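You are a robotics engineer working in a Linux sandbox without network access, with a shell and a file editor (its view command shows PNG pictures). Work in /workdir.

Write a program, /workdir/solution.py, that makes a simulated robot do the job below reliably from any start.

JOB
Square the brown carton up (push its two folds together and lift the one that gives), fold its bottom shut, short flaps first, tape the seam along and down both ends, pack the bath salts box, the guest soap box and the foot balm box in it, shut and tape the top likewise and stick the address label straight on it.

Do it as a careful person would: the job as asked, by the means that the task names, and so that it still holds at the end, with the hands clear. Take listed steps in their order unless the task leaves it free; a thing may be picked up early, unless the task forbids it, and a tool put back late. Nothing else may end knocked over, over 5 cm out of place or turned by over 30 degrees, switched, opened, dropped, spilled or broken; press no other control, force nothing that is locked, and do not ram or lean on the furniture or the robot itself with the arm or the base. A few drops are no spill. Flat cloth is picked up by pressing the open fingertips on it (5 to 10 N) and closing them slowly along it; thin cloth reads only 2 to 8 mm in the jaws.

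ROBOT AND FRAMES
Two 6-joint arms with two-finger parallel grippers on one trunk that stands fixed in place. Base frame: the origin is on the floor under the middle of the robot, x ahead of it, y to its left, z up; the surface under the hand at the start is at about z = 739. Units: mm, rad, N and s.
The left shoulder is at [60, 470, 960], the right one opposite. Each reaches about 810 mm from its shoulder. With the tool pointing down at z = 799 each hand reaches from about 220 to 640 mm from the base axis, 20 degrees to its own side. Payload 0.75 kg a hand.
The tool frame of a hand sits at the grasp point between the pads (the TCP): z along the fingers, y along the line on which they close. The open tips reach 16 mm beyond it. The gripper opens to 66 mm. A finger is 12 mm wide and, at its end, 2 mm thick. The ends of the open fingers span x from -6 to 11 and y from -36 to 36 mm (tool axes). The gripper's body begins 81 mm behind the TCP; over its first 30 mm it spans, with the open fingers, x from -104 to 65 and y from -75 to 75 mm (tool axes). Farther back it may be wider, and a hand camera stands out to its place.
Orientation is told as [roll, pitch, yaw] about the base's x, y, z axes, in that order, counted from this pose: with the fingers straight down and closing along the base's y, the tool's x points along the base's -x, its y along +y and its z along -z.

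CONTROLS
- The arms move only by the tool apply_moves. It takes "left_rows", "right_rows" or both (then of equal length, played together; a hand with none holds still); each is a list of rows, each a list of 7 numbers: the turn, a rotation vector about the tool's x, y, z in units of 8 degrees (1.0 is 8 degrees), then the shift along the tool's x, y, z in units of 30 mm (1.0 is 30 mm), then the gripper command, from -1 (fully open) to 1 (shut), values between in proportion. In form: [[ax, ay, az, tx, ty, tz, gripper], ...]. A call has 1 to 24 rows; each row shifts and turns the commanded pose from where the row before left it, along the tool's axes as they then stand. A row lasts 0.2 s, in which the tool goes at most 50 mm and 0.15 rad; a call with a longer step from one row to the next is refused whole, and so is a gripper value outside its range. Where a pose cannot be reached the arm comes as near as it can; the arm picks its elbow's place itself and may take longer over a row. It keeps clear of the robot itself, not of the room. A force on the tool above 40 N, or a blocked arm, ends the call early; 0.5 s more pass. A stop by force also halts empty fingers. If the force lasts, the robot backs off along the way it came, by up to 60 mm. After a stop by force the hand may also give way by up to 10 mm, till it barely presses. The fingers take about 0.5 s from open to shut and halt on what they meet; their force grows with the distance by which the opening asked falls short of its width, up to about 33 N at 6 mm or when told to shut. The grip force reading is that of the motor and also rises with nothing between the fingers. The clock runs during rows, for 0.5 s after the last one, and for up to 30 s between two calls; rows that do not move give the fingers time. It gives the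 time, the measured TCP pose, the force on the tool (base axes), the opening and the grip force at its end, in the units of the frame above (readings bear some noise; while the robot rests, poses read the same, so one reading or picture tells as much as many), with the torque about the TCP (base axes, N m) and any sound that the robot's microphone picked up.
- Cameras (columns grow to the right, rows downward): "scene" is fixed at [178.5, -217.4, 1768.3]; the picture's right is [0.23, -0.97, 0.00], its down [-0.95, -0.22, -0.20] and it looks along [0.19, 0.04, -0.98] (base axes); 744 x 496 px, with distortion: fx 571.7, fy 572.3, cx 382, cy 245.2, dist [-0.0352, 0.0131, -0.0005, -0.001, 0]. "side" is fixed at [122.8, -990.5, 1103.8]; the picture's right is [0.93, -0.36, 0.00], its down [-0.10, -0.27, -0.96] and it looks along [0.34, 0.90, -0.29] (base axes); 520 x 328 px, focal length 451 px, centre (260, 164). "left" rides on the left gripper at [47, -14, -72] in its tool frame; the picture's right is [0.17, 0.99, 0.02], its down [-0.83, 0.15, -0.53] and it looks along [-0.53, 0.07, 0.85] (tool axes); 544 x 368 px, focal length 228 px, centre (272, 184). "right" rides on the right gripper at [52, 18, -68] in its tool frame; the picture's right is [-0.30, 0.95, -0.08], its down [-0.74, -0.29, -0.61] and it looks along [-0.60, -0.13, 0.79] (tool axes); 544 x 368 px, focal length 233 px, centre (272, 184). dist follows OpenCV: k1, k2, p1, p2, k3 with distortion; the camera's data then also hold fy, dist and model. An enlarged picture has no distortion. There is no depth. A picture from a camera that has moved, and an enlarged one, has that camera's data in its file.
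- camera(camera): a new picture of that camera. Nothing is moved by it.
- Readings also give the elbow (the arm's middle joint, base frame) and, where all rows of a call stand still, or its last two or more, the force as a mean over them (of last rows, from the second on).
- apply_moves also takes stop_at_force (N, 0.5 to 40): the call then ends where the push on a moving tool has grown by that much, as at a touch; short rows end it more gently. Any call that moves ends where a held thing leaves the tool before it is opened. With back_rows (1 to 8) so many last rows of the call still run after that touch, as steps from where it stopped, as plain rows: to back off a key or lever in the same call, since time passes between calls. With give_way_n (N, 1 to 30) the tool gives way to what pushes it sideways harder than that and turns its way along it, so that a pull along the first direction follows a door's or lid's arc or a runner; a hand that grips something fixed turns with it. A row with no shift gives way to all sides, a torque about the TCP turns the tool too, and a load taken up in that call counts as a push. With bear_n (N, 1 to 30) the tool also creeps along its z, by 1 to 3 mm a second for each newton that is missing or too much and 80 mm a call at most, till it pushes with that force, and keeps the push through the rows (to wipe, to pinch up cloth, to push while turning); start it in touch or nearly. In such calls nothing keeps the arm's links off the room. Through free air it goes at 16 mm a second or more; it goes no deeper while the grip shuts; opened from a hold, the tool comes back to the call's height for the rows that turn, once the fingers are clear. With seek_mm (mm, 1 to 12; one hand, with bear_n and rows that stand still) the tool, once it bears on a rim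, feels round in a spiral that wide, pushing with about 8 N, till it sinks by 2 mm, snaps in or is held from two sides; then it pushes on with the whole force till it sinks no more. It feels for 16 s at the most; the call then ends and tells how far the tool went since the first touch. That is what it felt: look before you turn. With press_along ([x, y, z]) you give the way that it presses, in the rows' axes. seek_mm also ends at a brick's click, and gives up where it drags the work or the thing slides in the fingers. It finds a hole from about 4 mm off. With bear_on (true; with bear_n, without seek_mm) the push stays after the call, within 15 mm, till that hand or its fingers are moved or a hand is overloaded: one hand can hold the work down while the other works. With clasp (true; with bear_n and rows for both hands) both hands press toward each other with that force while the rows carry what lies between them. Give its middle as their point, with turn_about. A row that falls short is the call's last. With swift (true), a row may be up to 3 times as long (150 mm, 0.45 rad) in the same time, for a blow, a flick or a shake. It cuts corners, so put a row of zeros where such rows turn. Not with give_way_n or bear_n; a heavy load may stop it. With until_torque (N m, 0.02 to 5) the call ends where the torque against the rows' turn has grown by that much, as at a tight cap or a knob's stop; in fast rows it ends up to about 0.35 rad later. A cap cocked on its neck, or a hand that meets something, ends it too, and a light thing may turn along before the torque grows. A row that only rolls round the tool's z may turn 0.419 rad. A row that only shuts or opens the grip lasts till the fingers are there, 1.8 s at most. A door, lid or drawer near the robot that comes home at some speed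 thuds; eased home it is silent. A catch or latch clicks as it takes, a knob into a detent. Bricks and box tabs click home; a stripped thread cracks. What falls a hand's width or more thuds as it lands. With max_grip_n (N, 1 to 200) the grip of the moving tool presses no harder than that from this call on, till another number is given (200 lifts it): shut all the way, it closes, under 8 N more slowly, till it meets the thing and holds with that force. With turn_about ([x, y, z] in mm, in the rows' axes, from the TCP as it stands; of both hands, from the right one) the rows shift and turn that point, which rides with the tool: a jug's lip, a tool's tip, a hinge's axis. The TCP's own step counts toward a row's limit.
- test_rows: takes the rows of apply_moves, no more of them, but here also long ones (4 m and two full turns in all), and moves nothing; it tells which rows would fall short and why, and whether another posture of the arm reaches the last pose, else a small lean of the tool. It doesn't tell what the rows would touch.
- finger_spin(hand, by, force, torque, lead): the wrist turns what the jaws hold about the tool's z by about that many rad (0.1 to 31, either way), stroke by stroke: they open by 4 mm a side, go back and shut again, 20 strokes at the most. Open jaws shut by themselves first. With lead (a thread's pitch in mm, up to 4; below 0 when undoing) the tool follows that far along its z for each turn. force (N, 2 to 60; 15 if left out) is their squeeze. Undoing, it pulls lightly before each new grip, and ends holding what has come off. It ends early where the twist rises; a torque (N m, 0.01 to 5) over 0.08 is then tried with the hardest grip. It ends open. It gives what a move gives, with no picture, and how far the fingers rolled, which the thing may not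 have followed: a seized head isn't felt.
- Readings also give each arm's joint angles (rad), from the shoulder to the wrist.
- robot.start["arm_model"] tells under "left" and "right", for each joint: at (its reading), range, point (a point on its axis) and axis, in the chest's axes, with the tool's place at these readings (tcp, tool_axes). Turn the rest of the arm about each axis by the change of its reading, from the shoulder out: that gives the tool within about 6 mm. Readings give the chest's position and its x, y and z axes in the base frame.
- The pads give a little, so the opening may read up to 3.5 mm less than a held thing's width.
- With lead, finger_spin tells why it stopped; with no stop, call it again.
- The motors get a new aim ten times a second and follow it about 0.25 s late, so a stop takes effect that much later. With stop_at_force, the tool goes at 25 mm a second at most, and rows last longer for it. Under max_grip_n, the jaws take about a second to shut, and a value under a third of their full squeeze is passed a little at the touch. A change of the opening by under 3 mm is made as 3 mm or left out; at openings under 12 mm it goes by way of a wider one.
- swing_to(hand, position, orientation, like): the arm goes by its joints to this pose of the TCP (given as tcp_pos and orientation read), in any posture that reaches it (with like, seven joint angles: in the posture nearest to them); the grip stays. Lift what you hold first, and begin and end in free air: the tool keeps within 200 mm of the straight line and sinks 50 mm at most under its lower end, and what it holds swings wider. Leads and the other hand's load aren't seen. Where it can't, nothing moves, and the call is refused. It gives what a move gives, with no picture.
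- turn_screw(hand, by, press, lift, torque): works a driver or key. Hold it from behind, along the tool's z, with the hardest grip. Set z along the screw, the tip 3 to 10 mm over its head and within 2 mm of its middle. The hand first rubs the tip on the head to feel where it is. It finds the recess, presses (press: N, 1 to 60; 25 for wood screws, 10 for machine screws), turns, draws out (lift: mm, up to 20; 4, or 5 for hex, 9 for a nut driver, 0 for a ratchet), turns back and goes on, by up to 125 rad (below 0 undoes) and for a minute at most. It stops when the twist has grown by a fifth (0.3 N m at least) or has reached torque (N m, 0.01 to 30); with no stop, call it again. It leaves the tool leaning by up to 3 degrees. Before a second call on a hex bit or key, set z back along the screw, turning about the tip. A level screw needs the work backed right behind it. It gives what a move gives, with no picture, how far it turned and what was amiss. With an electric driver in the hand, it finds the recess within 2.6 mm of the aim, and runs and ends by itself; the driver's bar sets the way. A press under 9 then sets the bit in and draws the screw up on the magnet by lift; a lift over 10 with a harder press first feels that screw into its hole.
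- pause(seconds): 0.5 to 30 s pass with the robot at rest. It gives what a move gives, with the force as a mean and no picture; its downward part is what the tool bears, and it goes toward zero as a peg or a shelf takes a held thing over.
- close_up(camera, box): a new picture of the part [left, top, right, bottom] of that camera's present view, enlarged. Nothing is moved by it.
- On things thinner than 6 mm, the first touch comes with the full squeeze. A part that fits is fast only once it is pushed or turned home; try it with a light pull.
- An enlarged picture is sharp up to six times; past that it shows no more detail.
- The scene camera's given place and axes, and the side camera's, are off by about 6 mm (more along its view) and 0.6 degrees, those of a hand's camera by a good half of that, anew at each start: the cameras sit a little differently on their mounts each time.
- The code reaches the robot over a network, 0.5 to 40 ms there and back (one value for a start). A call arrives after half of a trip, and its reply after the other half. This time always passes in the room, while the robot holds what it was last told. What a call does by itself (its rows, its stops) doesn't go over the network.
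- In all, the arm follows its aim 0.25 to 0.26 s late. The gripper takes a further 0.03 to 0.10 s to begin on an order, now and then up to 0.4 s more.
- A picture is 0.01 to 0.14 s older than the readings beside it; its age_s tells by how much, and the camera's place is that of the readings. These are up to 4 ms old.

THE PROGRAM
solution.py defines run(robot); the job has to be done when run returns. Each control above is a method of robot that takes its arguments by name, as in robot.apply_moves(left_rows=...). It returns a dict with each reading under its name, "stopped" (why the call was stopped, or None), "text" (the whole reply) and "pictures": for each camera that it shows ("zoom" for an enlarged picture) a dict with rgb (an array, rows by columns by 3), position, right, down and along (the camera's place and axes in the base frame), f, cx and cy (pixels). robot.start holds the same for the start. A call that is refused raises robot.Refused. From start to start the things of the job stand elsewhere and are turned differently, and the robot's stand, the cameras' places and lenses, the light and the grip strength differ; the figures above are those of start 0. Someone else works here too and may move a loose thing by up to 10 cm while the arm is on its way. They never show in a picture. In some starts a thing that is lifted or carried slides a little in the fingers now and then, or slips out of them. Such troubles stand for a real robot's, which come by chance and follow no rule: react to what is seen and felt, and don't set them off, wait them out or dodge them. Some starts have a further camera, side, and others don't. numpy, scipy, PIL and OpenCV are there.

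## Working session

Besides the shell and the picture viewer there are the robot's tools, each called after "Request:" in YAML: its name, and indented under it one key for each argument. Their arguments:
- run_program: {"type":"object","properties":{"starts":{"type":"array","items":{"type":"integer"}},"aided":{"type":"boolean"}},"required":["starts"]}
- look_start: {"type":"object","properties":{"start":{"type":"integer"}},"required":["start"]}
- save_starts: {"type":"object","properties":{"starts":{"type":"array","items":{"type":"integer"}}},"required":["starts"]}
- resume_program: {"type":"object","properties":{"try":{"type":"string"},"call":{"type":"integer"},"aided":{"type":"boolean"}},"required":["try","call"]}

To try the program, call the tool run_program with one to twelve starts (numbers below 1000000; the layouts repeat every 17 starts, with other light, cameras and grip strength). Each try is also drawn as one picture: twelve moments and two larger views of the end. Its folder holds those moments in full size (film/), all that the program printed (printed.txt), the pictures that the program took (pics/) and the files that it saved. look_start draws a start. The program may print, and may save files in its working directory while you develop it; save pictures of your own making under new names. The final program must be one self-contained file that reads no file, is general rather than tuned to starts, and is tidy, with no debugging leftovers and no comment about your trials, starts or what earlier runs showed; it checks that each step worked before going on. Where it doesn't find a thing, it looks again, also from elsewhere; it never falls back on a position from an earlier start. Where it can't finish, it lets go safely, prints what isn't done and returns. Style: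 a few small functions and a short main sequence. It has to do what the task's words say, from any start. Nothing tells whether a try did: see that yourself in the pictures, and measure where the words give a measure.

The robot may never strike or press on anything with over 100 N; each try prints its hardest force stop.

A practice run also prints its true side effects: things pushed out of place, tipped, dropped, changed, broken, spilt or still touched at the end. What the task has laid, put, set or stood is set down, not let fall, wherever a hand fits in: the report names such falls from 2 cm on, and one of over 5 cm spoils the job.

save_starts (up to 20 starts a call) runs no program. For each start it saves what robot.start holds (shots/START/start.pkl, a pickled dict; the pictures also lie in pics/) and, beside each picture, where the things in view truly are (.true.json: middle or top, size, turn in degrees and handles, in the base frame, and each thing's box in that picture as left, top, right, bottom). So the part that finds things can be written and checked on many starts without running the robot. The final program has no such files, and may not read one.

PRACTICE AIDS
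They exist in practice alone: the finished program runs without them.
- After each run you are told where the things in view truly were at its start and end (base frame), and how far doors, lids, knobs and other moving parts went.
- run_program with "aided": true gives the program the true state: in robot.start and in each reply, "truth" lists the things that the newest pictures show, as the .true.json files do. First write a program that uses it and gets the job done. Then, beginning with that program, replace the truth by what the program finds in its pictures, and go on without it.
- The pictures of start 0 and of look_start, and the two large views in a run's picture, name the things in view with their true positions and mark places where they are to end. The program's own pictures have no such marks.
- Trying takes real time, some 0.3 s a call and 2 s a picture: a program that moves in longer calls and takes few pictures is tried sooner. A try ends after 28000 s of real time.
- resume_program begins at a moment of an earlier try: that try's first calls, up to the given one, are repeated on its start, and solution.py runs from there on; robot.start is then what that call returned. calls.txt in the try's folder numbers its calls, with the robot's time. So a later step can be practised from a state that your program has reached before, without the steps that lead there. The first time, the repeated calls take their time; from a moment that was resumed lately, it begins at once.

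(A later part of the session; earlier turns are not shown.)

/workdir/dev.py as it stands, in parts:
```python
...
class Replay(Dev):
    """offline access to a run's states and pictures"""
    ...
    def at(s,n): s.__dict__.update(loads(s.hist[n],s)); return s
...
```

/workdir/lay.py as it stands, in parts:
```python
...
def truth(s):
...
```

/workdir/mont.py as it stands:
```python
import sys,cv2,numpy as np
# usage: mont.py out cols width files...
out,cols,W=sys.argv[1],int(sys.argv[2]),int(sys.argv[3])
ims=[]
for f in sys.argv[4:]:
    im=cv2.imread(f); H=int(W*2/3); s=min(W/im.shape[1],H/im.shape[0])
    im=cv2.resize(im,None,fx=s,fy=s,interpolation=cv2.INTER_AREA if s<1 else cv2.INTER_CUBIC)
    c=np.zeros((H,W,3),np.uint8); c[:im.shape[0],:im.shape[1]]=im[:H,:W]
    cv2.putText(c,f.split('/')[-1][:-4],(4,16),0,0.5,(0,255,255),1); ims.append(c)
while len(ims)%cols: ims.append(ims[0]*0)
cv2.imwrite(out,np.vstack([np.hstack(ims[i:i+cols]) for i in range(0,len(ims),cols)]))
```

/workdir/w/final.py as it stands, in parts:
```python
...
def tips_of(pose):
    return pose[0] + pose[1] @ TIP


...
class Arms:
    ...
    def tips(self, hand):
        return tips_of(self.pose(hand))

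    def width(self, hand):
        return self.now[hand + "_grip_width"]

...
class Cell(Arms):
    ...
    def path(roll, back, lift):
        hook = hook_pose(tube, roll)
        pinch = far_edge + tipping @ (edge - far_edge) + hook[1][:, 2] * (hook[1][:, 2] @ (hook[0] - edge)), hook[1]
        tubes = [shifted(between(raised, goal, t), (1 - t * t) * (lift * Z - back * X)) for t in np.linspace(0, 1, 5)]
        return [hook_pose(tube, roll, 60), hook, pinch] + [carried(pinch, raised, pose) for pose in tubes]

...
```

```bash
cd /workdir && for s in 128 130 131 132 133 134 136 137 138 139; do echo "== $s"; grep -E "MISHAP|landed|below.*None|STOP|stopped|shown" runs/138_start$s/log.txt | cut -c1-170; done; grep -h "\] down \[" runs/138_start*/log.txt | awk '{print $NF}' | tr -d ']' | sort -n | tr '\n' ' '
```

```text
== 128
[332] STOP ['heard: rip, rip']
[333] STOP ['heard: rip']
[334] STOP ['heard: rip, rip']
[339] STOP ['heard: rip, rip, rip']
[344] STOP ['heard: rip']
[345] STOP ['heard: rip, rip']
[347] STOP ['heard: snap']
[370] shown [np.float64(1.0), np.float64(1.0), np.float64(1.0)]
[617] STOP ["left hand out of reach, approached as far as the arm can: row 12 (row 12: the arm can't take that pose from this posture; short by 36.0 mm and 0.122 rad)"]
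[658] STOP ['heard: rip, snap, rip, snap, rip, rip']
[659] STOP ['heard: rip']
[660] STOP ['heard: rip, rip']
[665] STOP ['heard: rip, rip, rip']
[672] STOP ['heard: rip']
[673] STOP ['heard: rip, snap, rip, snap, rip']
[674] STOP ['heard: snap, rip']
[675] STOP ['heard: snap']
[701] shown [np.float64(1.0), np.float64(1.0), np.float64(1.0)]
[725] STOP ["left hand out of reach, approached as far as the arm can: row 11 (row 11: the arm can't take that pose from this posture; short by 17.0 mm and 0.07 rad)"]
== 130
[230] STOP ["left hand out of reach, approached as far as the arm can: row 15 (row 15: the arm can't take that pose from this posture; short by 24.0 mm and 0.052 rad)"]
[284] STOP ['heard: rip, rip']
[285] STOP ['heard: rip']
[286] STOP ['heard: rip, rip']
[291] STOP ['heard: rip, rip, rip']
[297] STOP ['heard: rip']
[298] STOP ['heard: rip, rip']
[300] STOP ['heard: snap']
[325] shown [np.float64(1.0), np.float64(1.0), np.float64(1.0)]
[405] below left foot balm 1 None [-0.3  3.8 -1.4]
[538] STOP ["left hand out of reach, approached as far as the arm can: row 14 (row 14: the arm can't take that pose from this posture; short by 8.0 mm and 0.017 rad)"]
[550] STOP ["left hand out of reach, approached as far as the arm can: row 12 (row 12: the arm can't take that pose from this posture; short by 4.0 mm and 0.017 rad)"]
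[566] STOP ["left hand out of reach, approached as far as the arm can: row 11 (row 11: the arm can't take that pose from this posture; short by 4.0 mm and 0.017 rad)"]
[597] STOP ['heard: rip, snap, rip, snap, rip']
[598] STOP ['heard: rip']
[599] STOP ['heard: rip, rip']
[604] STOP ['heard: rip, rip, rip']
[611] STOP ['heard: rip']
[612] STOP ['heard: rip, snap, rip, snap, rip, snap, rip']
[614] STOP ['heard: snap']
[641] shown [np.float64(1.0), np.float64(1.0), np.float64(1.0)]
== 131
[236] STOP ['heard: rip']
[237] STOP ['heard: rip']
[238] STOP ['heard: snap, rip, rip']
[243] STOP ['heard: rip, rip, rip']
[248] STOP ['heard: rip']
[260] STOP ['heard: snap']
[276] shown [np.float64(1.0), np.float64(0.2), np.float64(0.2)]
[276] MISHAP shut_and_tape dev.Mishap: the tape does not cover the seam and both ends ['shut_and_tape']
[305] STOP ['heard: rip, rip']
[306] STOP ['heard: rip']
[307] STOP ['heard: rip, rip']
[312] STOP ['heard: rip, rip, rip']
[317] STOP ['heard: rip']
[318] STOP ['heard: rip, rip']
[319] STOP ['heard: rip']
[323] STOP ['heard: snap']
[345] shown [np.float64(1.0), np.float64(1.0), np.float64(1.0)]
[639] STOP ['heard: rip, rip']
[640] STOP ['heard: rip']
[641] STOP ['heard: rip, rip']
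[646] STOP ['heard: rip, rip, rip']
[652] STOP ['heard: rip']
[654] STOP ['heard: snap']
[679] shown [np.float64(1.0), np.float64(0.0), np.float64(1.0)]
[679] MISHAP shut_and_tape dev.Mishap: the tape does not cover the seam and both ends ['shut_and_tape']
[707] STOP ['heard: rip, snap, rip, snap, rip']
[708] STOP ['heard: rip']
[709] STOP ['heard: rip, rip']
[714] STOP ['heard: rip, rip, rip']
[719] STOP ['heard: rip']
[720] STOP ['heard: rip, rip']
[721] STOP ['heard: snap']
[746] shown [np.float64(1.0), np.float64(1.0), np.float64(1.0)]
== 132
[195] STOP ['stopped in row 1 (right hand): the held thing left the tool; the commanded pose is now the measured one']
[255] STOP ['heard: rip, rip']
[256] STOP ['heard: rip']
[257] STOP ['heard: rip, rip']
[262] STOP ['heard: rip, rip, rip']
[267] STOP ['heard: rip']
[268] STOP ['heard: rip, rip']
[270] STOP ['heard: snap']
[294] shown [np.float64(1.0), np.float64(1.0), np.float64(1.0)]
[296] STOP ["left hand out of reach, approached as far as the arm can: row 15 (row 15: the arm can't take that pose from this posture; short by 39.0 mm and 0.087 rad)"]
[314] STOP ["left hand out of reach, approached as far as the arm can: row 8 (row 8: the arm can't take that pose from this posture; short by 4.0 mm and 0.017 rad)"]
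[484] STOP ['stopped in row 1 (right hand): the held thing left the tool; the commanded pose is now the measured one']
[554] STOP ['heard: rip, rip']
[555] STOP ['heard: rip']
[556] STOP ['heard: rip']
[561] STOP ['heard: rip, rip, rip']
[566] STOP ['heard: rip']
[567] STOP ['heard: rip, rip']
[568] STOP ['heard: snap']
[592] shown [np.float64(1.0), np.float64(1.0), np.float64(1.0)]
[615] STOP ["left hand out of reach, approached as far as the arm can: row 9 (row 9: the arm can't take that pose from this posture; short by 10.0 mm and 0.035 rad)"]
== 133
[205] STOP ['stopped in row 1 (right hand): the held thing left the tool; the commanded pose is now the measured one']
[218] STOP ['stopped in row 1 (right hand): the held thing left the tool; the commanded pose is now the measured one']
[283] STOP ['heard: rip, rip']
[284] STOP ['heard: rip']
[285] STOP ['heard: rip, rip']
[290] STOP ['heard: rip, rip, rip']
[296] STOP ['heard: rip']
[297] STOP ['heard: rip']
[298] STOP ['heard: rip']
[302] STOP ['heard: snap']
[325] shown [np.float64(1.0), np.float64(1.0), np.float64(1.0)]
[531] STOP ['stopped in row 1 (right hand): the held thing left the tool; the commanded pose is now the measured one']
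[596] STOP ['heard: rip, snap, rip, snap, rip']
[597] STOP ['heard: rip']
[598] STOP ['heard: rip, rip']
[603] STOP ['heard: rip, rip, rip']
[609] STOP ['heard: rip']
[610] STOP ['heard: rip, rip']
[611] STOP ['heard: snap']
[637] shown [np.float64(1.0), np.float64(1.0), np.float64(1.0)]
== 134
[171] STOP ["left hand out of reach, approached as far as the arm can: row 8 (row 8: the arm can't take that pose from this posture; short by 39.0 mm and 0.105 rad)"]
[289] STOP ['heard: rip, rip']
[290] STOP ['heard: rip, rip']
[296] STOP ['heard: snap']
[332] shown [np.float64(0.047619047619047616), np.float64(0.4), np.float64(1.0)]
[332] MISHAP shut_and_tape dev.Mishap: the tape does not cover the seam and both ends ['shut_and_tape']
[360] STOP ['heard: rip, rip']
[361] STOP ['heard: rip']
[362] STOP ['heard: rip, rip']
[367] STOP ['heard: rip, rip, rip']
[372] STOP ['heard: rip']
[373] STOP ['heard: rip, rip']
[375] STOP ['heard: snap']
[400] shown [np.float64(1.0), np.float64(1.0), np.float64(1.0)]
[538] below left bath salts 0 None [18.5 78.3 -1.2]
[550] STOP ['stopped in row 7 (left hand): the held thing left the tool; the commanded pose is now the measured one']
[550] MISHAP move_box dev.Mishap: a thing slipped out of the fingers ['move_box', 'pick_box', 'lift_box', 'move', 'move', 'play']
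[645] STOP ['stopped in row 1 (right hand): the held thing left the tool; the commanded pose is now the measured one']
[665] STOP ["left hand out of reach, approached as far as the arm can: row 12 (row 12: the arm can't take that pose from this posture; short by 9.0 mm and 0.035 rad)"]
[706] STOP ['heard: rip, rip']
[707] STOP ['heard: rip']
[708] STOP ['heard: rip, rip']
[713] STOP ['heard: rip, rip, rip']
[719] STOP ['heard: rip']
[720] STOP ['heard: rip, rip, snap, rip']
[721] STOP ['heard: snap']
[747] shown [np.float64(1.0), np.float64(1.0), np.float64(1.0)]
[775] STOP ["left hand out of reach, approached as far as the arm can: row 11 (row 11: the arm can't take that pose from this posture; short by 19.0 mm and 0.07 rad)"]
== 136
[169] STOP ["left hand out of reach, approached as far as the arm can: row 7 (row 7: the arm can't take that pose from this posture; short by 39.0 mm and 0.087 rad)"]
[292] STOP ['heard: rip, rip']
[293] STOP ['heard: rip, rip']
[294] STOP ['heard: rip, rip']
[299] STOP ['heard: rip, rip, rip']
[305] STOP ['heard: rip']
[306] STOP ['heard: rip, rip']
[308] STOP ['heard: snap']
[332] shown [np.float64(1.0), np.float64(1.0), np.float64(1.0)]
[564] STOP ["left hand out of reach, approached as far as the arm can: row 14 (row 14: the arm can't take that pose from this posture; short by 9.0 mm and 0.017 rad)"]
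[622] STOP ['heard: rip, snap, rip, snap, rip']
[623] STOP ['heard: rip']
[624] STOP ['heard: rip, rip']
[629] STOP ['heard: rip, rip, rip']
[634] STOP ['heard: rip']
[635] STOP ['heard: rip, rip']
[636] STOP ['heard: snap, rip']
[637] STOP ['heard: snap']
[663] shown [np.float64(1.0), np.float64(1.0), np.float64(1.0)]
[666] STOP ["left hand out of reach, approached as far as the arm can: row 13 (row 13: the arm can't take that pose from this posture; short by 33.0 mm and 0.035 rad)"]
== 137
[198] STOP ['stopped in row 1 (right hand): the held thing left the tool; the commanded pose is now the measured one']
[266] STOP ['heard: rip, rip']
[267] STOP ['heard: rip']
[268] STOP ['heard: rip, rip']
[273] STOP ['heard: rip, rip, rip']
[279] STOP ['heard: rip']
[280] STOP ['heard: rip']
[285] STOP ['heard: snap']
[310] shown [np.float64(1.0), np.float64(1.0), np.float64(1.0)]
[535] STOP ['stopped in row 1 (right hand): the held thing left the tool; the commanded pose is now the measured one']
[595] STOP ['heard: rip, rip']
[596] STOP ['heard: rip']
[597] STOP ['heard: rip, rip']
[602] STOP ['heard: rip, rip, rip']
[607] STOP ['heard: rip']
[608] STOP ['heard: rip, rip, snap, rip']
[609] STOP ['heard: snap']
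[635] shown [np.float64(1.0), np.float64(1.0), np.float64(1.0)]
== 138
[227] STOP ['stopped in row 1 (right hand): the held thing left the tool; the commanded pose is now the measured one']
[247] STOP ["left hand out of reach, approached as far as the arm can: row 9 (row 9: the arm can't take that pose from this posture; short by 20.0 mm and 0.052 rad)"]
[288] STOP ['heard: rip, rip']
[289] STOP ['heard: rip, rip']
[290] STOP ['heard: rip, rip']
[295] STOP ['heard: rip, rip, rip']
[302] STOP ['heard: rip']
[303] STOP ['heard: rip, rip']
[305] STOP ['heard: snap']
[328] shown [np.float64(1.0), np.float64(1.0), np.float64(1.0)]
[586] STOP ['heard: rip, snap, rip, snap, rip']
[587] STOP ['heard: rip']
[588] STOP ['heard: rip, rip']
[593] STOP ['heard: rip, rip, rip']
[599] STOP ['heard: rip']
[602] STOP ['heard: snap']
[628] shown [np.float64(1.0), np.float64(0.0), np.float64(1.0)]
[628] MISHAP shut_and_tape dev.Mishap: the tape does not cover the seam and both ends ['shut_and_tape']
[656] STOP ['heard: rip, snap, rip, snap, rip']
[658] STOP ['heard: rip, rip']
[663] STOP ['heard: rip, rip, rip']
[669] STOP ['heard: rip']
[670] STOP ['stopped in row 4 (right hand): the force on the tool passed its limit at 40 N (the readings are from after the stop); the commanded pose is now the measured 
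[679] STOP ['heard: snap']
[697] shown [np.float64(1.0), np.float64(0.0), np.float64(1.0)]
[697] MISHAP shut_and_tape dev.Mishap: the tape does not cover the seam and both ends ['shut_and_tape']
[725] STOP ['heard: rip, snap, rip, snap, rip']
[727] STOP ['heard: rip, rip']
[732] STOP ['heard: rip, rip, rip']
[739] STOP ['heard: rip']
[740] STOP ['stopped in row 4 (right hand): the force on the tool passed its limit at 40 N (the readings are from after the stop); the commanded pose is now the measured 
[749] STOP ['heard: snap']
[767] shown [np.float64(1.0), np.float64(0.0), np.float64(1.0)]
[767] MISHAP shut_and_tape dev.Mishap: the tape does not cover the seam and both ends ['shut_and_tape']
[797] STOP ['heard: rip, snap, rip, snap, rip']
[798] STOP ['heard: rip']
[799] STOP ['heard: rip, rip']
[804] STOP ['heard: rip, rip, rip']
[811] STOP ['heard: rip']
[812] STOP ['stopped in row 4 (right hand): the force on the tool passed its limit at 40 N (the readings are from after the stop); the commanded pose is now the measured 
[821] STOP ['heard: snap']
[840] shown [np.float64(1.0), np.float64(0.0), np.float64(1.0)]
[840] MISHAP shut_and_tape dev.Mishap: the tape does not cover the seam and both ends ['shut_and_tape']
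[868] STOP ['heard: rip, snap, rip, snap, rip']
[869] STOP ['heard: rip']
[870] STOP ['heard: rip, rip']
[875] STOP ['heard: rip, rip, rip']
[881] STOP ['heard: rip']
[882] STOP ['heard: rip, snap, rip']
[884] STOP ['heard: snap']
[909] shown [np.float64(1.0), np.float64(1.0), np.float64(1.0)]
== 139
[191] STOP ["left hand out of reach, approached as far as the arm can: row 15 (row 15: the arm can't take that pose from this posture; short by 28.0 mm and 0.052 rad)"]
[255] STOP ['heard: rip']
[256] STOP ['heard: rip']
[257] STOP ['heard: rip']
[262] STOP ['heard: snap']
[268] STOP ['heard: rip']
[270] STOP ['heard: snap']
[293] shown [np.float64(0.14285714285714285), np.float64(0.6), np.float64(1.0)]
[293] MISHAP shut_and_tape dev.Mishap: the tape does not cover the seam and both ends ['shut_and_tape']
[322] STOP ['heard: rip, rip']
[323] STOP ['heard: rip']
[324] STOP ['heard: rip']
[329] STOP ['heard: rip, rip, rip']
[334] STOP ['heard: rip']
[335] STOP ['heard: snap, rip']
[340] STOP ['heard: snap']
[363] shown [np.float64(1.0), np.float64(0.6), np.float64(1.0)]
[363] MISHAP shut_and_tape dev.Mishap: the tape does not cover the seam and both ends ['shut_and_tape']
[393] STOP ['heard: rip']
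[394] STOP ['heard: rip']
[395] STOP ['heard: rip, rip']
[400] STOP ['heard: rip, rip, rip']
[405] STOP ['heard: rip']
[406] STOP ['heard: rip']
[408] STOP ['heard: snap']
[431] shown [np.float64(1.0), np.float64(1.0), np.float64(1.0)]
[449] STOP ["left hand out of reach, approached as far as the arm can: row 8 (row 8: the arm can't take that pose from this posture; short by 26.0 mm and 0.07 rad)"]
[627] STOP ['stopped in row 1 (right hand): the held thing left the tool; the commanded pose is now the measured one']
[689] STOP ['heard: rip, snap, rip, snap, rip']
[690] STOP ['heard: rip']
[691] STOP ['heard: rip, rip']
[696] STOP ['heard: rip, rip, rip']
[701] STOP ['heard: rip']
[702] STOP ['heard: snap, rip']
[703] STOP ['heard: snap']
[728] shown [np.float64(1.0), np.float64(0.0), np.float64(1.0)]
[728] MISHAP shut_and_tape dev.Mishap: the tape does not cover the seam and both ends ['shut_and_tape']
[757] STOP ['heard: rip, rip']
[758] STOP ['heard: rip']
[759] STOP ['heard: rip, rip']
[764] STOP ['heard: rip, rip, rip']
[769] STOP ['heard: rip']
[770] STOP ['heard: rip']
[771] STOP ['heard: snap']
[796] shown [np.float64(1.0), np.float64(1.0), np.float64(1.0)]
-4.4 -3.1 -2.9 -2.8 -2.4 -2.4 -2.2 -2.1 -2.1 -1.4 -1.4 -1.2 -1.1 -1.1 -0.9 -0.9 -0.9 -0.7 -0.7 -0.7 -0.7 -0.7 -0.6 -0.6 -0.6 -0.6 -0.6 -0.6 -0.5 -0.5 -0.4 -0.4 -0.4 -0.4 -0.4 -0.3 -0.3 -0.2 -0.1 -0.1 -0.1          0.1 0.1 0.1 0.1 0.2 0.2 0.3 0.3 0.3 0.4 0.4 0.5 0.5 0.5 0.5 0.6 0.6 0.7 1.1 1.1 1.3 1.3 1.3 1.5 1.8 1.8 2.6 2.6 3.6 
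```

```bash
cd /workdir && cat w/t50.py; python3 w/t50.py 138 | cut -c1-200
```

```text
import sys; sys.path[:0]=['/workdir']
from dev import *
np.set_printoptions(precision=0,suppress=True,linewidth=200)
S={}
for d in sorted(sum((glob.glob(f'/workdir/runs/{k}_*') for k in sys.argv[1:]),[])):
    if not os.path.exists(d+'/log.txt'): continue
    L=open(d+'/log.txt').read().replace('np.float64',''); r=Replay(d)
    for m in re.finditer(r'\[(\d+)\] hold \[([^\]]*)\] ([\d.]+)(?:(?!\] hold).)*?\[(\d+)\] felt \[([^\]]*)\].*?shown \[([^\]]*)\]',L,re.S):
        sh=np.array(re.findall(r'[\d.]+',m[6]),float); row=[]; last=None
        for k in range(int(m[1]),int(m[4])+14):
            r.at(k)
            if last is not None and norm(r.aim['right'][0]-last)<.01: continue
            last=r.aim['right'][0]; G=tgun(r); T=tcarton(r)
            if not T[0].any(): continue
            A=about_z(r.carton.yaw+wrap(bearing(T[1])-r.carton.yaw,180)); p=A.T@(G[0]+G[1]@ROLLER-T[0]); row.append(p)
        if len(row)<6: continue
        if sh.min()>.8:
            for i,p in enumerate(row[:6]): S.setdefault(i,[]).append(p)
        else: print(d.split('/')[-1],m[1],np.array(row[:6])[:,1],sh*10)
for i,P in S.items(): P=np.array(P); print(i,len(P),'x,z',np.median(P,0)[[0,2]],'y',np.percentile(P[:,1],[0,10,50,90,100]))
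138_start131 233 [  3.  -6.  -9. -11. -12. -18.] [10.  2.  2.]
138_start131 636 [ -5.  -3.  -6.  -8. -24. -29.] [10.  0. 10.]
138_start134 286 [-22.  17.  18.  21.  28.  23.] [ 0.  4. 10.]
138_start138 583 [ -4.   2.   3.   4. -16. -17.] [10.  0. 10.]
138_start138 653 [ -4.   0.   1.   4. -12.   9.] [10.  0. 10.]
138_start138 722 [-2.  2.  3.  7. -9.  9.] [10.  0. 10.]
138_start138 794 [ -8.   4.   4.   6. -14.   8.] [10.  0. 10.]
138_start139 252 [ -2.  -9. -11. -12. -11. -18.] [ 1.  6. 10.]
138_start139 319 [ -1.   0.  -4.  -4. -11. -16.] [10.  6. 10.]
138_start139 686 [-3. -5. -7. -9. -6. -8.] [10.  0. 10.]
0 21 x,z [149.  66.] y [-23. -20.   1.  11.  16.]
1 21 x,z [38. 63.] y [-5. -4.  1.  3.  4.]
2 21 x,z [-61.  64.] y [-7. -4.  2.  6.  8.]
3 21 x,z [-130.   35.] y [-6. -4.  1.  7. 16.]
4 21 x,z [-125.   -7.] y [-17.  -8.  -1.  14.  17.]
5 21 x,z [-128.   -1.] y [-21. -13.  -2.   8.   9.]
```

```bash
cd /workdir && ls runs/138_start135/pics | grep png | tail -32 | tr '\n' ' '; cat w/vv.py; sed -n 1,129p src/e_cell.py
```

```text
339_left.png 340_right.png 343_zoom.png 365_zoom.png 366_zoom.png 367_zoom.png 368_zoom.png 371_left.png 373_left.png 385_zoom.png 386_zoom.png 389_right.png 392_right.png 396_zoom.png 398_right.png 400_right.png 413_zoom.png 414_zoom.png 415_zoom.png 416_zoom.png 417_zoom.png 418_zoom.png 419_zoom.png 422_left.png 424_left.png 438_zoom.png 441_zoom.png 443_left.png 446_right.png 450_left.png 453_right.png 456_right.png import sys; sys.path[:0]=['/workdir']
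from dev import *
ims=[]
for a in sys.argv[1:]:
    d,n=a.split(':'); ims.append(draw(getview(Replay(d.replace('_','_start')),int(n)),[])); cv2.putText(ims[-1],a,(5,25),0,0.9,(0,0,255),2)
sheet(ims,min(len(ims),int(os.environ.get('C',3))),int(os.environ.get('W',400)))


# ---------------------------------------------------------------- the robot at its table

LOOKOUTS = ("left", 400), ("left", 150), ("right", -200), ("right", -470), ("right", -700)


def best(options, margins, enough, what):
    """The first option whose margins (mm or degrees) are all enough, else the one with the widest."""
    widest, choice = -np.inf, None
    for option in options:
        least = np.inf
        for margin in margins(option):
            least = min(least, margin)
            if least <= widest:
                break
        if least > widest:
            widest, choice = least, option
        if widest >= enough:
            break
    if widest < -5:
        raise NoRoom(f"there is no room to {what}")
    return choice


class Cell(Arms):
    """The arms, their eyes and what has been seen."""

    def __init__(self, robot):
        super().__init__(robot)
        self.eyes, self.table, self.edges = Eyes(self), TABLE, None
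        self.flat = self.carton = self.gun = self.gun_home = self.gun_hold = self.label = self.workplace = None
        self.solids = {"trunk": TRUNK}

    def obstacles(self, *but):
        return [b for name, blocks in self.solids.items() if name not in but for b in blocks]

    def on_table(self, point):
        return min(inward @ point - distance for inward, distance in self.edges)

    def margins(self, hand, path, obstacles, width=66):
        """The room that a hand has on a path: in its joints, to the obstacles and over the table."""
        yield best_posture(hand, path)[1] + 5
        for pose in path:
            blocks = hand_blocks(hand, pose, width)
            yield min(gap(blocks, obstacles), min(c[2] - np.abs(R[2]) @ h for c, R, h in blocks[8:]) - self.table + 5)

    def park(self, *hands):
        if goals := {h: PARK[h] for h in hands or HANDS if norm(self.aim[h][0] - PARK[h][0]) > 1}:
            self.reach(**goals)

    def seek(self, what, finder, near, radius):
        """Look for a thing; failing that, again with the free arms out of the way, then with their cameras."""
        found, free = finder(self.eyes.around(near, radius)), [hand for hand in HANDS if not self.push[hand].any()]
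        if found is None and free:
            self.park(*free)
            found = finder(self.eyes.around(near, radius + 120))
        for hand, y in sorted(LOOKOUTS, key=lambda lookout: abs(lookout[1] - near[1])):
            if found is None and hand in free:
                self.reach(**{hand: tips_at([np.clip(near[0] - 130, 300, 420), y, 1040], DOWN)})
                found = finder(self.eyes.look(hand))
                self.park(hand)
        if found is None:
            raise Unseen(f"the {what} is not to be seen")
        return found

    def see_box(self, name):
        near, radius = (self.solids[name][0][0], 200) if self.solids.get(name) else (np.array([450, 110, self.table]), 340)
        self.solids[name] = [self.seek(name + " box", lambda v: find_box(v, name, self.table), near, radius)]
        return self.solids[name][0]

    def see_gun(self):
        near, radius = (self.gun[0], 260) if self.solids.get("gun") else (np.array([520, -520, self.table]), 360)
        self.gun = self.seek("tape gun", lambda v: find_gun(v, self.table), near, radius)
        self.solids["gun"] = gun_blocks(self.gun)

    def holds(self, hand):
        return self.grip[hand] == 1 and self.width(hand) > 1

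    def holds_gun(self):
        return self.holds("right") and self.solids.get("gun") == []

    def see_label(self, near, radius):
        self.label = self.seek("address label", lambda v: find_label(v, self.table + 75), near, radius)
        self.solids["feeder"] = [block(*self.label, [-33, -60, -75], [85, 60, 0]), block(*self.label, [-57, -38, -1], [57, 38, 0])]


def survey(cell):
    """Calibrate arms and cameras on the flat carton, then find everything else."""
    cameras = {h: (R.T @ (eye - p), R.T @ axes) for h in HANDS
               for (p, R), (eye, axes) in [(cell.pose(h), View(cell.robot.start["pictures"][h], 1).pose)]}
    cell.park()
    whole = cell.eyes.look()
    flat = cell.seek("flat carton", lambda v: find_flat(v, TABLE), np.array([450, -230, TABLE]), 380)
    middle = lying(*flat[:2], TABLE, flat[2]).middle
    views = [cell.eyes.around(middle, 250)]
    for hand in HANDS:
        for q in viewpoints(hand, cameras[hand], middle, cell.joints(hand)):
            cell.reach(**{hand: forward(hand, q)}, height=980)
            views.append(cell.eyes.look(hand))
        cell.park(hand)
    cell.flat, cell.table = calibrate(cell, cell.eyes, views, flat)
    whole.pose = corrected(whole, cell.eyes.mount["scene"], None)
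    cell.edges, cell.solids["leaflet"] = find_table(whole, cell.table), find_leaflet(whole, cell.table)
    cell.see_gun()
    cell.gun_home = cell.gun
    cell.see_label(np.array([560, 120, cell.table]), 300)
    for name in BOXES:
        cell.see_box(name)


def let_go(cell):
    """Set down what the hands hold, unless it slips out first, and take them out of the way."""
    regardless = contextlib.suppress(Mishap)
    with regardless:
        cell.bear("left", 0)
    if cell.holds_gun():
        with regardless:
            put_gun(cell, cell.gun)
    cell.push = {hand: 0 * Z for hand in HANDS}
    for hand in filter(cell.holds, HANDS):
        with regardless:
            cell.shift(**{hand: (cell.table + 10 - cell.tips(hand)[2]) * Z}, stop_at_force=12)
    cell.jaws(left=66, right=66)
    cell.shift(70 * Z, 70 * Z)
    with regardless:
        cell.park()
```

```bash
cd /workdir && P=runs/138_start135/pics; python3 mont.py w/a.png 3 400 $P/368_zoom.png $P/385_zoom.png $P/386_zoom.png $P/419_zoom.png $P/438_zoom.png $P/450_left.png; python3 - <<'E'
import sys; sys.path[:0]=['/workdir']
from dev import *
np.set_printoptions(precision=0,suppress=True,linewidth=200)
r=Replay('138_start135')
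for k in list(range(324,336))+list(range(376,386)):
    r.at(k); print(k, r.tips('left'), tips_of(r.aim['left']), r.width('left'), r.now['left_force'], [r.truth.get(n+' box',{}).get('centre') for n in BOXES])
E
```

```text
324 [499. 307. 819.] [498. 307. 822.] 65.5 [-6.2, 2.3, 2.3] [[495.0, 306.0, 754.0], [343.0, 105.0, 759.0], [359.0, 322.0, 757.0]]
325 [498. 308. 782.] [499. 306. 782.] 65.5 [1.6, -0.3, 2.9] [[495.0, 306.0, 754.0], [343.0, 105.0, 759.0], [359.0, 322.0, 757.0]]
326 [498. 308. 782.] [499. 306. 782.] 65.5 [1.6, -0.3, 2.9] [[495.0, 306.0, 754.0], [343.0, 105.0, 759.0], [359.0, 322.0, 757.0]]
327 [498. 307. 749.] [499. 306. 750.] 65.5 [0.7, -0.3, 1.8] [[495.0, 306.0, 754.0], [343.0, 105.0, 759.0], [359.0, 322.0, 757.0]]
328 [498. 307. 748.] [499. 306. 750.] 48.8 [0.3, 0.9, 3.4] [[494.0, 307.0, 754.0], [343.0, 105.0, 759.0], [359.0, 322.0, 757.0]]
329 [499. 306. 858.] [499. 306. 862.] 48.8 [0.6, -1.2, -4.7] [[495.0, 306.0, 864.0], [343.0, 105.0, 759.0], [359.0, 322.0, 757.0]]
330 [332.  80. 857.] [335.  80. 860.] 48.8 [-3.3, 4.9, -0.4] [[326.0, 82.0, 863.0], [343.0, 105.0, 759.0], [359.0, 322.0, 757.0]]
331 [336.  75. 778.] [335.  80. 764.] 48.8 [-7.3, 7.4, 29.1] [[330.0, 77.0, 791.0], [346.0, 102.0, 758.0], [359.0, 322.0, 757.0]]
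332 [337.  74. 778.] [337.  74. 778.] 48.4 [-1.1, 1.4, 4.5] [[331.0, 76.0, 792.0], [347.0, 101.0, 759.0], [359.0, 322.0, 757.0]]
333 [340.  69. 777.] [337.  74. 762.] 48.8 [-5.6, 7.3, 18.5] [[333.0, 71.0, 791.0], [349.0, 98.0, 758.0], [359.0, 322.0, 757.0]]
334 [340.  68. 776.] [337.  74. 762.] 64.7 [-5.3, 6.1, 15.8] [[340.0, 65.0, 791.0], [355.0, 91.0, 758.0], [359.0, 322.0, 757.0]]
335 [338.  70. 856.] [337.  74. 852.] 65.5 [0.5, 0.2, -3.4] [[318.0, 37.0, 774.0], [355.0, 91.0, 759.0], [359.0, 322.0, 757.0]]
376 [366. 321. 755.] [364. 321. 756.] 65.5 [1.8, -1.5, 2.3] [[415.0, -116.0, 761.0], [355.0, 91.0, 759.0], [359.0, 322.0, 757.0]]
377 [365. 322. 753.] [364. 321. 756.] 36.7 [0.4, -0.2, 1.4] [[415.0, -116.0, 761.0], [355.0, 91.0, 759.0], [360.0, 322.0, 757.0]]
378 [363. 321. 865.] [364. 320. 868.] 36.7 [0.0, 0.0, -3.8] [[415.0, -116.0, 761.0], [355.0, 91.0, 759.0], [359.0, 321.0, 869.0]]
379 [332.  80. 861.] [335.  80. 866.] 36.7 [-3.6, 6.5, 0.4] [[415.0, -116.0, 761.0], [355.0, 91.0, 759.0], [325.0, 81.0, 865.0]]
380 [334.  74. 778.] [335.  80. 770.] 37.8 [-3.0, 2.2, 16.2] [[415.0, -116.0, 761.0], [356.0, 91.0, 758.0], [326.0, 74.0, 792.0]]
381 [335.  74. 778.] [336.  86. 761.] 37.4 [-4.1, 1.5, 26.4] [[415.0, -116.0, 761.0], [356.0, 91.0, 758.0], [326.0, 74.0, 792.0]]
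382 [335.  74. 778.] [336.  92. 752.] 37.4 [-6.0, 2.4, 37.2] [[415.0, -116.0, 761.0], [356.0, 91.0, 758.0], [326.0, 74.0, 792.0]]
383 [335.  74. 778.] [335.  74. 778.] 37.4 [0.2, 0.6, 1.6] [[415.0, -116.0, 761.0], [356.0, 91.0, 759.0], [326.0, 74.0, 793.0]]
384 [339.  68. 777.] [335.  74. 762.] 37.4 [-3.8, 7.1, 17.1] [[415.0, -116.0, 761.0], [359.0, 87.0, 758.0], [330.0, 69.0, 792.0]]
385 [339.  67. 777.] [335.  74. 762.] 65.1 [-3.6, 3.9, 14.0] [[415.0, -116.0, 761.0], [369.0, 77.0, 758.0], [317.0, 31.0, 775.0]]
```

View /workdir/w/a.png

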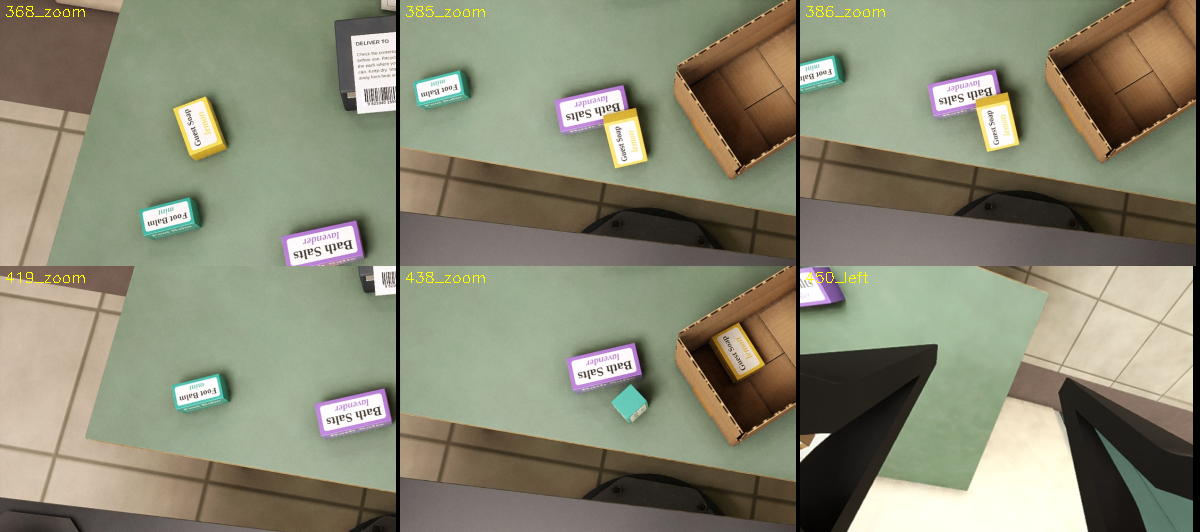

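```bash
cd /workdir && python3 - <<'E'
import sys; sys.path[:0]=['/workdir']
from dev import *
np.set_printoptions(precision=0,suppress=True,linewidth=200)
r=Replay('138_start135'); last=None
for k in range(40,330):
    r.at(k); t=r.truth.get('bath salts box',{}).get('centre'); s=r.solids.get('bath salts'); s=s[0][0].round().tolist() if s else None
    if (t,s)!=last: print(k,t,s,r.tips('left'),r.tips('right'))
    last=t,s
E
grep -E "== done|below|MISHAP" runs/138_start135/log.txt | cut -c1-150; sed -n 1,81p src/c3_find.py
```

```text
40 [418.0, 127.0, 759.0] None [ 299.  640. 1019.] [414. -53. 889.]
48 [418.0, 127.0, 759.0] [422.0, 127.0, 762.0] [ 305.  638. 1021.] [ 292. -744. 1019.]
50 [359.0, 110.0, 759.0] [422.0, 127.0, 762.0] [ 305.  638. 1021.] [455.  61. 781.]
51 [343.0, 105.0, 759.0] [422.0, 127.0, 762.0] [ 305.  638. 1021.] [455.  61. 781.]
[49] == done 0 survey 
[143] == done 1 repeated [ 405. -175.  -48.]
[297] == done 2 seal 
[318] == done 3 turn_over [ 415. -165.  -50.]
[326] below left guest soap 0 [-0.9 -1.2 -0.5] [3.6 0.3 1.8]
[345] below right guest soap 0 None [ 11.9   4.5 -17.9]
[352] below right guest soap 1 [12.5  2.  -0.5] [  4.7   0.7 -16.4]
[375] below left foot balm 0 [ 0.7 -1.  -0.6] [ 5.5 -0.8  1.6]


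# ---------------------------------------------------------------- finding the things

def patches(view, mask, height, smooth=3):
    """The patches of a mask as rectangles on a level plane, the largest first: middle, length, width, yaw, fill."""
    mask = cv2.morphologyEx(mask.astype(np.uint8), cv2.MORPH_OPEN, np.ones((smooth, smooth)))
    found = []
    for contour in cv2.findContours(mask, cv2.RETR_EXTERNAL, cv2.CHAIN_APPROX_SIMPLE)[0]:
        ground = view.points(contour[:, 0], height)[:, :2].astype(np.float32)
        middle, (a, b), yaw = cv2.minAreaRect(ground)
        if a * b > 150 and 150 < middle[0] < 1000 and abs(middle[1]) < 900:
            found.append((np.r_[middle, height], max(a, b), min(a, b), yaw + 90 * (b > a), cv2.contourArea(ground) / (a * b)))
    return sorted(found, key=lambda p: -p[1] * p[2] * p[4])


def flat_mask(view):
    return view.mask(BROWN[:4] + (0.33,))


def find_flat(view, table):
    """x, y and yaw of the flat carton's lower long wall."""
    for middle, length, width, yaw, fill in patches(view, flat_mask(view), table + 8, 5):
        if abs(length - 370) < 30 and abs(width - 252) < 30 and fill > 0.6:
            def slot(a):
                return sample(view.bright, view.pixels(middle + np.mgrid[-42:-29, -110:111:44, :1].T[0, [0, 5]] @ about_z(a).T)).min(1).sum()
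            yaw = wrap(min(yaw, yaw + 180, key=slot))
            return fit(lambda x: [(view, view.pose, lying(*x[:2], table, x[2]).blocks(), flat_mask(view))],
                       np.r_[(middle - 75 * heading(yaw))[:2], yaw], [20, 20, 5], (12, 6))[0]


BOXES = {"guest soap": ((66, 26, 0.25, 1, 0.25), (80, 52, 30)),
         "bath salts": ((268, 35, 0.22, 1, 0.1), (110, 52, 40)),
         "foot balm": ((181, 22, 0.32, 1, 0.2), (75, 40, 36))}
RED, AMBER, TAN, GREEN = (0, 17, 0.5, 1, 0.12), (37, 18, 0.3, 1, 0.12), (38, 15, 0.21, 1, 0), (150, 35, 0.09, 0.36, 0.2)


def filled(view, mask, gap_mm):
    """A mask with the gaps up to some width and the holes in it closed."""
    dot = cv2.getStructuringElement(cv2.MORPH_ELLIPSE, (view.span(gap_mm),) * 2)
    return ndimage.binary_fill_holes(cv2.morphologyEx(mask.astype(np.uint8), cv2.MORPH_CLOSE, dot))


def pale(view):
    """Where the picture shows white paper."""
    blue = view.rgb[..., 2]
    small = cv2.resize(blue, None, fx=1 / 8, fy=1 / 8, interpolation=cv2.INTER_AREA)
    around = cv2.resize(ndimage.percentile_filter(small, 55, min(view.span(25), 41)), blue.shape[::-1])
    overexposed = (view.rgb / view.gain).min(-1) > 0.8
    return (view.vivid < 0.3) & (blue > 1.18 * around) & (overexposed | ~view.mask(GREEN))


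def is_card(view, place):
    """Whether a place shows card or tape, which glare can make look like a yellow box."""
    return sample(view.mask(TAN), view.pixels(place + np.mgrid[-14:15:2, -14:15:2, :1].T[0])).mean() > 0.7


def find_box(view, name, floor):
    """A box as a block whose x runs along its top: by the white field in its colour or, on another face, by that alone."""
    colour, size = BOXES[name]
    rated = []
    fields = filled(view, pale(view), 6) & ~((view.vivid > 0.32) & (view.bright > 0.2))
    for middle, length, width, yaw, fill in patches(view, fields, floor + size[2], 5):
        if 0.74 < length / size[0] < 1.16 and 0.6 < width / size[1] < 1.2 and fill > 0.75:
            near = view.pixels(middle + np.mgrid[-1:1:41j, -1:1:41j, :1].T[0] * [length / 2 + 12, width / 2 + 12, 0] @ about_z(yaw).T)
            votes = {other: sample(view.mask(BOXES[other][0]), near).mean() for other in BOXES}
            rated.append((2 * votes[name] - sum(votes.values()), middle, yaw, size))
    faces = [filled(view, view.mask(colour) & (view.vivid > vivid), 6) for vivid in (0, 0.3, 0.4)]
    for middle, length, width, yaw, fill in (patch for mask in faces for patch in patches(view, mask, floor + 30, 5)):
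        for sides in np.array(size)[[[0, 1, 2], [0, 2, 1]]]:
            slant = np.abs(about_z(yaw).T @ unit(view.pose[0] - middle)) * sides[2]
            off = norm([length, width] - sides[:2] - slant[:2])
            rated.append((0.03 - off / 700 - (fill < 0.75), middle, yaw, sides))
    vote, middle, yaw, sides = max((r for r in rated if not is_card(view, r[1])), key=lambda r: r[0], default=(0,) * 4)
    return (np.r_[middle[:2], floor + sides[2] / 2], about_z(yaw), np.array(sides) / 2) if vote > 0.01 else None


def hull(shape, pixels):
    return cv2.fillConvexPoly(np.zeros(shape, np.uint8), cv2.convexHull(pixels.astype(np.int32)), 1)
```

```bash
cd /workdir && grep -n "clear_boxes\|clear_gun\|see_box(" src/*.py | cut -c1-170; grep -n "^class\|^def" src/a1_geom.py | head -8; sed -n 1,125p src/g_square.py; sed -n '/^@persistent/,$p' src/g_square.py | tail -32
```

```text
src/e_cell.py:67:    def see_box(self, name):
src/e_cell.py:109:        cell.see_box(name)
src/f_boxes.py:48:        before, box = cell.solids[name], cell.see_box(name)
src/f_boxes.py:101:def clear_boxes(cell, needed, *but):
src/g_square.py:116:        clear_boxes(cell, needed)
src/g_square.py:117:        clear_gun(cell, needed)
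src/i_tape.py:153:def clear_gun(cell, needed):
src/j_flip.py:87:        clear_boxes(cell, working_room(carton))
src/j_flip.py:88:        clear_gun(cell, working_room(carton))
src/j_flip.py:100:    clear_boxes(cell, working_room(new))
src/j_flip.py:101:    clear_gun(cell, working_room(cell.carton) + working_room(new))
src/k_pack.py:45:        return (np.abs(carton.axes.T @ (cell.see_box(name)[0] - carton.middle))[:2] < [LONG / 2, WIDE / 2]).all()
src/k_pack.py:61:            clear_boxes(cell, [block(cell.table * Z, np.eye(3), [300, 20, 0], [430, 150, 60])], name)
src/k_pack.py:65:        cell.see_box(name)
15:class Failed(Exception):
19:class NoRoom(Failed):
23:class Unseen(Failed):
27:class Mishap(Failed):
33:def turn(axis, degrees):
37:def rotvec(R):
41:def norm(v):
45:def unit(v):


# ---------------------------------------------------------------- squaring the carton up

GYRATION = 150


def flat_block(frame, rim=0):
    return block(*frame, [-110 - rim, -127 - rim, 0], [260 + rim, 127 + rim, 14])


def flat_frame(cell, flat):
    return np.array([*flat[:2], cell.table]), about_z(flat[2])


def pin_pose(frame, axes, inward=0, height=0):
    """Left fingertips on the strip by which the lower near flap sticks out from under the upper one."""
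    return tips_at(frame[0] + frame[1] @ [-32, inward - 125, height], frame[1] @ axes)


def pin_axes(cell, frame):
    """The room that the left hand has for that at best, and how it then leans."""
    def room(axes):
        pose = pin_pose(frame, axes)
        return min(gap(hand_blocks("left", pose, 0), TRUNK) - 12, *cell.margins("left", [pose], cell.obstacles(*BOXES), 0))

    leans = (turn(X, a) @ turn(Y, -b) @ DOWN for a, b in ((28, 30), (28, 18), (28, 38), (38, 24)))
    return max(((room(axes), axes) for axes in leans), key=lambda r: r[0])


def fold_pose(frame, angle, out=0):
    """The right hand's lower finger under the fold that gives, as it rises on its arc."""
    dx, dz = (np.interp(angle, [0, 15, 56], v) for v in ([-14, -14, -8], [1.5, -10, -8]))
    place = np.array([LONG / 2 + WIDE * cos(angle) + dx + out, -15, WIDE * sin(angle) + dz]) + about_y(35) @ [-33, 0, 0]
    return tips_at(frame[0] + frame[1] @ place, frame[1] @ leaning(-X, 35, 90))


def squaring_room(cell, flat):
    """The room that it takes to slide the carton to a place and to open it there."""
    frame = flat_frame(cell, flat)
    return ([flat_block(flat_frame(cell, f), 8) for f in np.linspace(cell.flat, flat, 5)] + lying(*flat[:2], cell.table, flat[2], 50).blocks()
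            + hand_blocks("left", pin_pose(frame, pin_axes(cell, frame)[1])) + hand_blocks("right", fold_pose(frame, 0, 28)))


def squaring_margins(cell, flat):
    """The room that both hands have at the flat carton."""
    frame, fixed = flat_frame(cell, flat), cell.obstacles("gun", *BOXES)
    yield cell.on_table(frame[0] + frame[1] @ [-25, -125, 0]) + 5
    yield gap([flat_block(frame)], fixed) + 8
    hook = hook_pose(lying(*flat[:2], cell.table, flat[2], 20), 90, 60)
    yield min(gap(hand_blocks("right", hook), fixed) - 12, 3 * (bearing(outward("right", hook[0])) - flat[2] - 107))
    yield pin_axes(cell, frame)[0] - 4
    yield from cell.margins("right", [fold_pose(frame, 0, 28), fold_pose(frame, 50)], fixed)


def squaring_spot(cell):
    """The nearest place where both hands can get at the flat carton."""
    def margins(flat):
        yield from squaring_margins(cell, flat)
        yield gap([flat_block(flat_frame(cell, f)) for f in np.linspace(cell.flat, flat, 7)[1:]], cell.obstacles("gun", *BOXES)) + 12

    spots = sorted(map(np.array, itertools.product(range(390, 511, 10), range(-290, -40, 10), range(-130, -54, 5))),
                   key=lambda f: norm((f - cell.flat) * [1, 1, 4]))
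    return best(spots, margins, 14, "open the carton")


def see_lying(cell, angles, flat):
    """Find the carton again as it lies on its front wall, opened by about one of some angles."""
    view = cell.eyes.around(lying(*flat[:2], cell.table, flat[2], 45).middle, 290)
    mask = view.mask(BROWN)
    x, seen = max((fit(lambda x: [(view, view.pose, lying(*x[:2], cell.table, *x[2:]).blocks(), mask)],
                       [*flat, angle], [30, 30, 8, 20 if angle > 2 else 0.1], (30, 12, 5)) for angle in angles),
                  key=lambda result: result[1][0])
    if seen[0] < 0.5:
        return None
    cell.flat, cell.carton = x[:3], lying(*x[:2], cell.table, *x[2:])
    return cell.carton


def shove(cell, goal):
    """Push the flat carton at that place of its rim from which it gets nearest to a goal."""
    (origin, R), (target, T), options = flat_frame(cell, cell.flat), flat_frame(cell, goal), []
    wanted = R.T @ (target + 75 * T[:, 0] - origin) - 75 * X + GYRATION * np.radians(goal[2] - cell.flat[2]) * Z
    for inward, depth, width in (Y, 127, 185), (-Y, 127, 185), (X, 185, 127), (-X, 185, 127):
        for offset in np.linspace(-1, 1, 7) * (width - 30):
            motion = inward + offset / GYRATION * Z
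            travel = min(wanted @ motion, 80)
            point = origin + R @ (75 * X - (depth + 7) * inward + offset * np.cross(inward, Z) + 10 * X * abs(inward[1]) + 4 * Z)
            options += [(wanted @ unit(motion), 66 * (offset == 0), [
                eased("right", tips_at(point + R @ inward * d + h * Z, leaning(R @ inward, tilt, roll)))
                for d, h in ((-12, 40), (-12, 0), (travel, 0), (travel - 12, 0), (travel - 12, 50))]) for tilt in (0, -24) for roll in (0, 180)]
    options.sort(key=lambda option: -option[0])

    def margins(option):
        yield from cell.margins("right", option[2], cell.obstacles("trunk"), option[1])
        yield gap(hand_blocks("right", option[2][1], option[1]), TRUNK) - 16

    _, width, path = best((o for o in options if o[0] > 1), margins, 6, "slide the flat carton")
    cell.reach(right=path, right_width=width, height=900)
    cell.arrive(right=path[1])
    cell.move(right=[cell.leading("right", pose) for pose in path[2:]], speed=60)
    arm, push = tips_of(path[1]) - origin - 75 * R[:, 0], tips_of(path[3]) - tips_of(path[1])
    swivel = np.cross(arm, push)[2] / (GYRATION ** 2 + np.cross(arm, unit(push))[2] ** 2)
    middle = origin + 75 * R[:, 0] + push - swivel * np.cross(arm, unit(push))[2] * unit(push)
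    yaw = cell.flat[2] + np.degrees(swivel)
    cell.say("shove", R.T @ arm, R.T @ push)  # DEV
    return np.r_[(middle - 75 * heading(yaw))[:2], yaw]


def slide_flat(cell):
    """Make room, and slide the flat carton to where it can be opened."""
    for _ in range(12):
        ready = min(squaring_margins(cell, cell.flat)) > 4
        goal = cell.flat if ready else squaring_spot(cell)
        needed = squaring_room(cell, goal) + working_room(cell.workplace)
        clear_boxes(cell, needed)
        clear_gun(cell, needed)
        if ready:
            return
        expected = shove(cell, goal)
        if see_lying(cell, [2], expected) is None:
            cell.flat = cell.seek("flat carton", lambda v: find_flat(v, cell.table), flat_frame(cell, goal)[0], 380)
        cell.angles("shoved", goal, expected, cell.flat)  # DEV
    raise Failed("the flat carton would not slide")

@persistent
def square_up(cell):
    cell.workplace = find_workplace(cell, upright=False)
    lift_fold(cell)
    cell.angles("lifted", cell.flat, cell.carton.corner)  # DEV
    corner = cell.carton.corner
    back = np.array([445, -150, cell.table + 222])
    stand_up(cell, Carton(back - WIDE / 2 * heading(corner - 70), about_z(-70), corner))
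    cell.angles("hanging")  # DEV
    push_square(cell)
    cell.park("left")
    set_down(cell)
```

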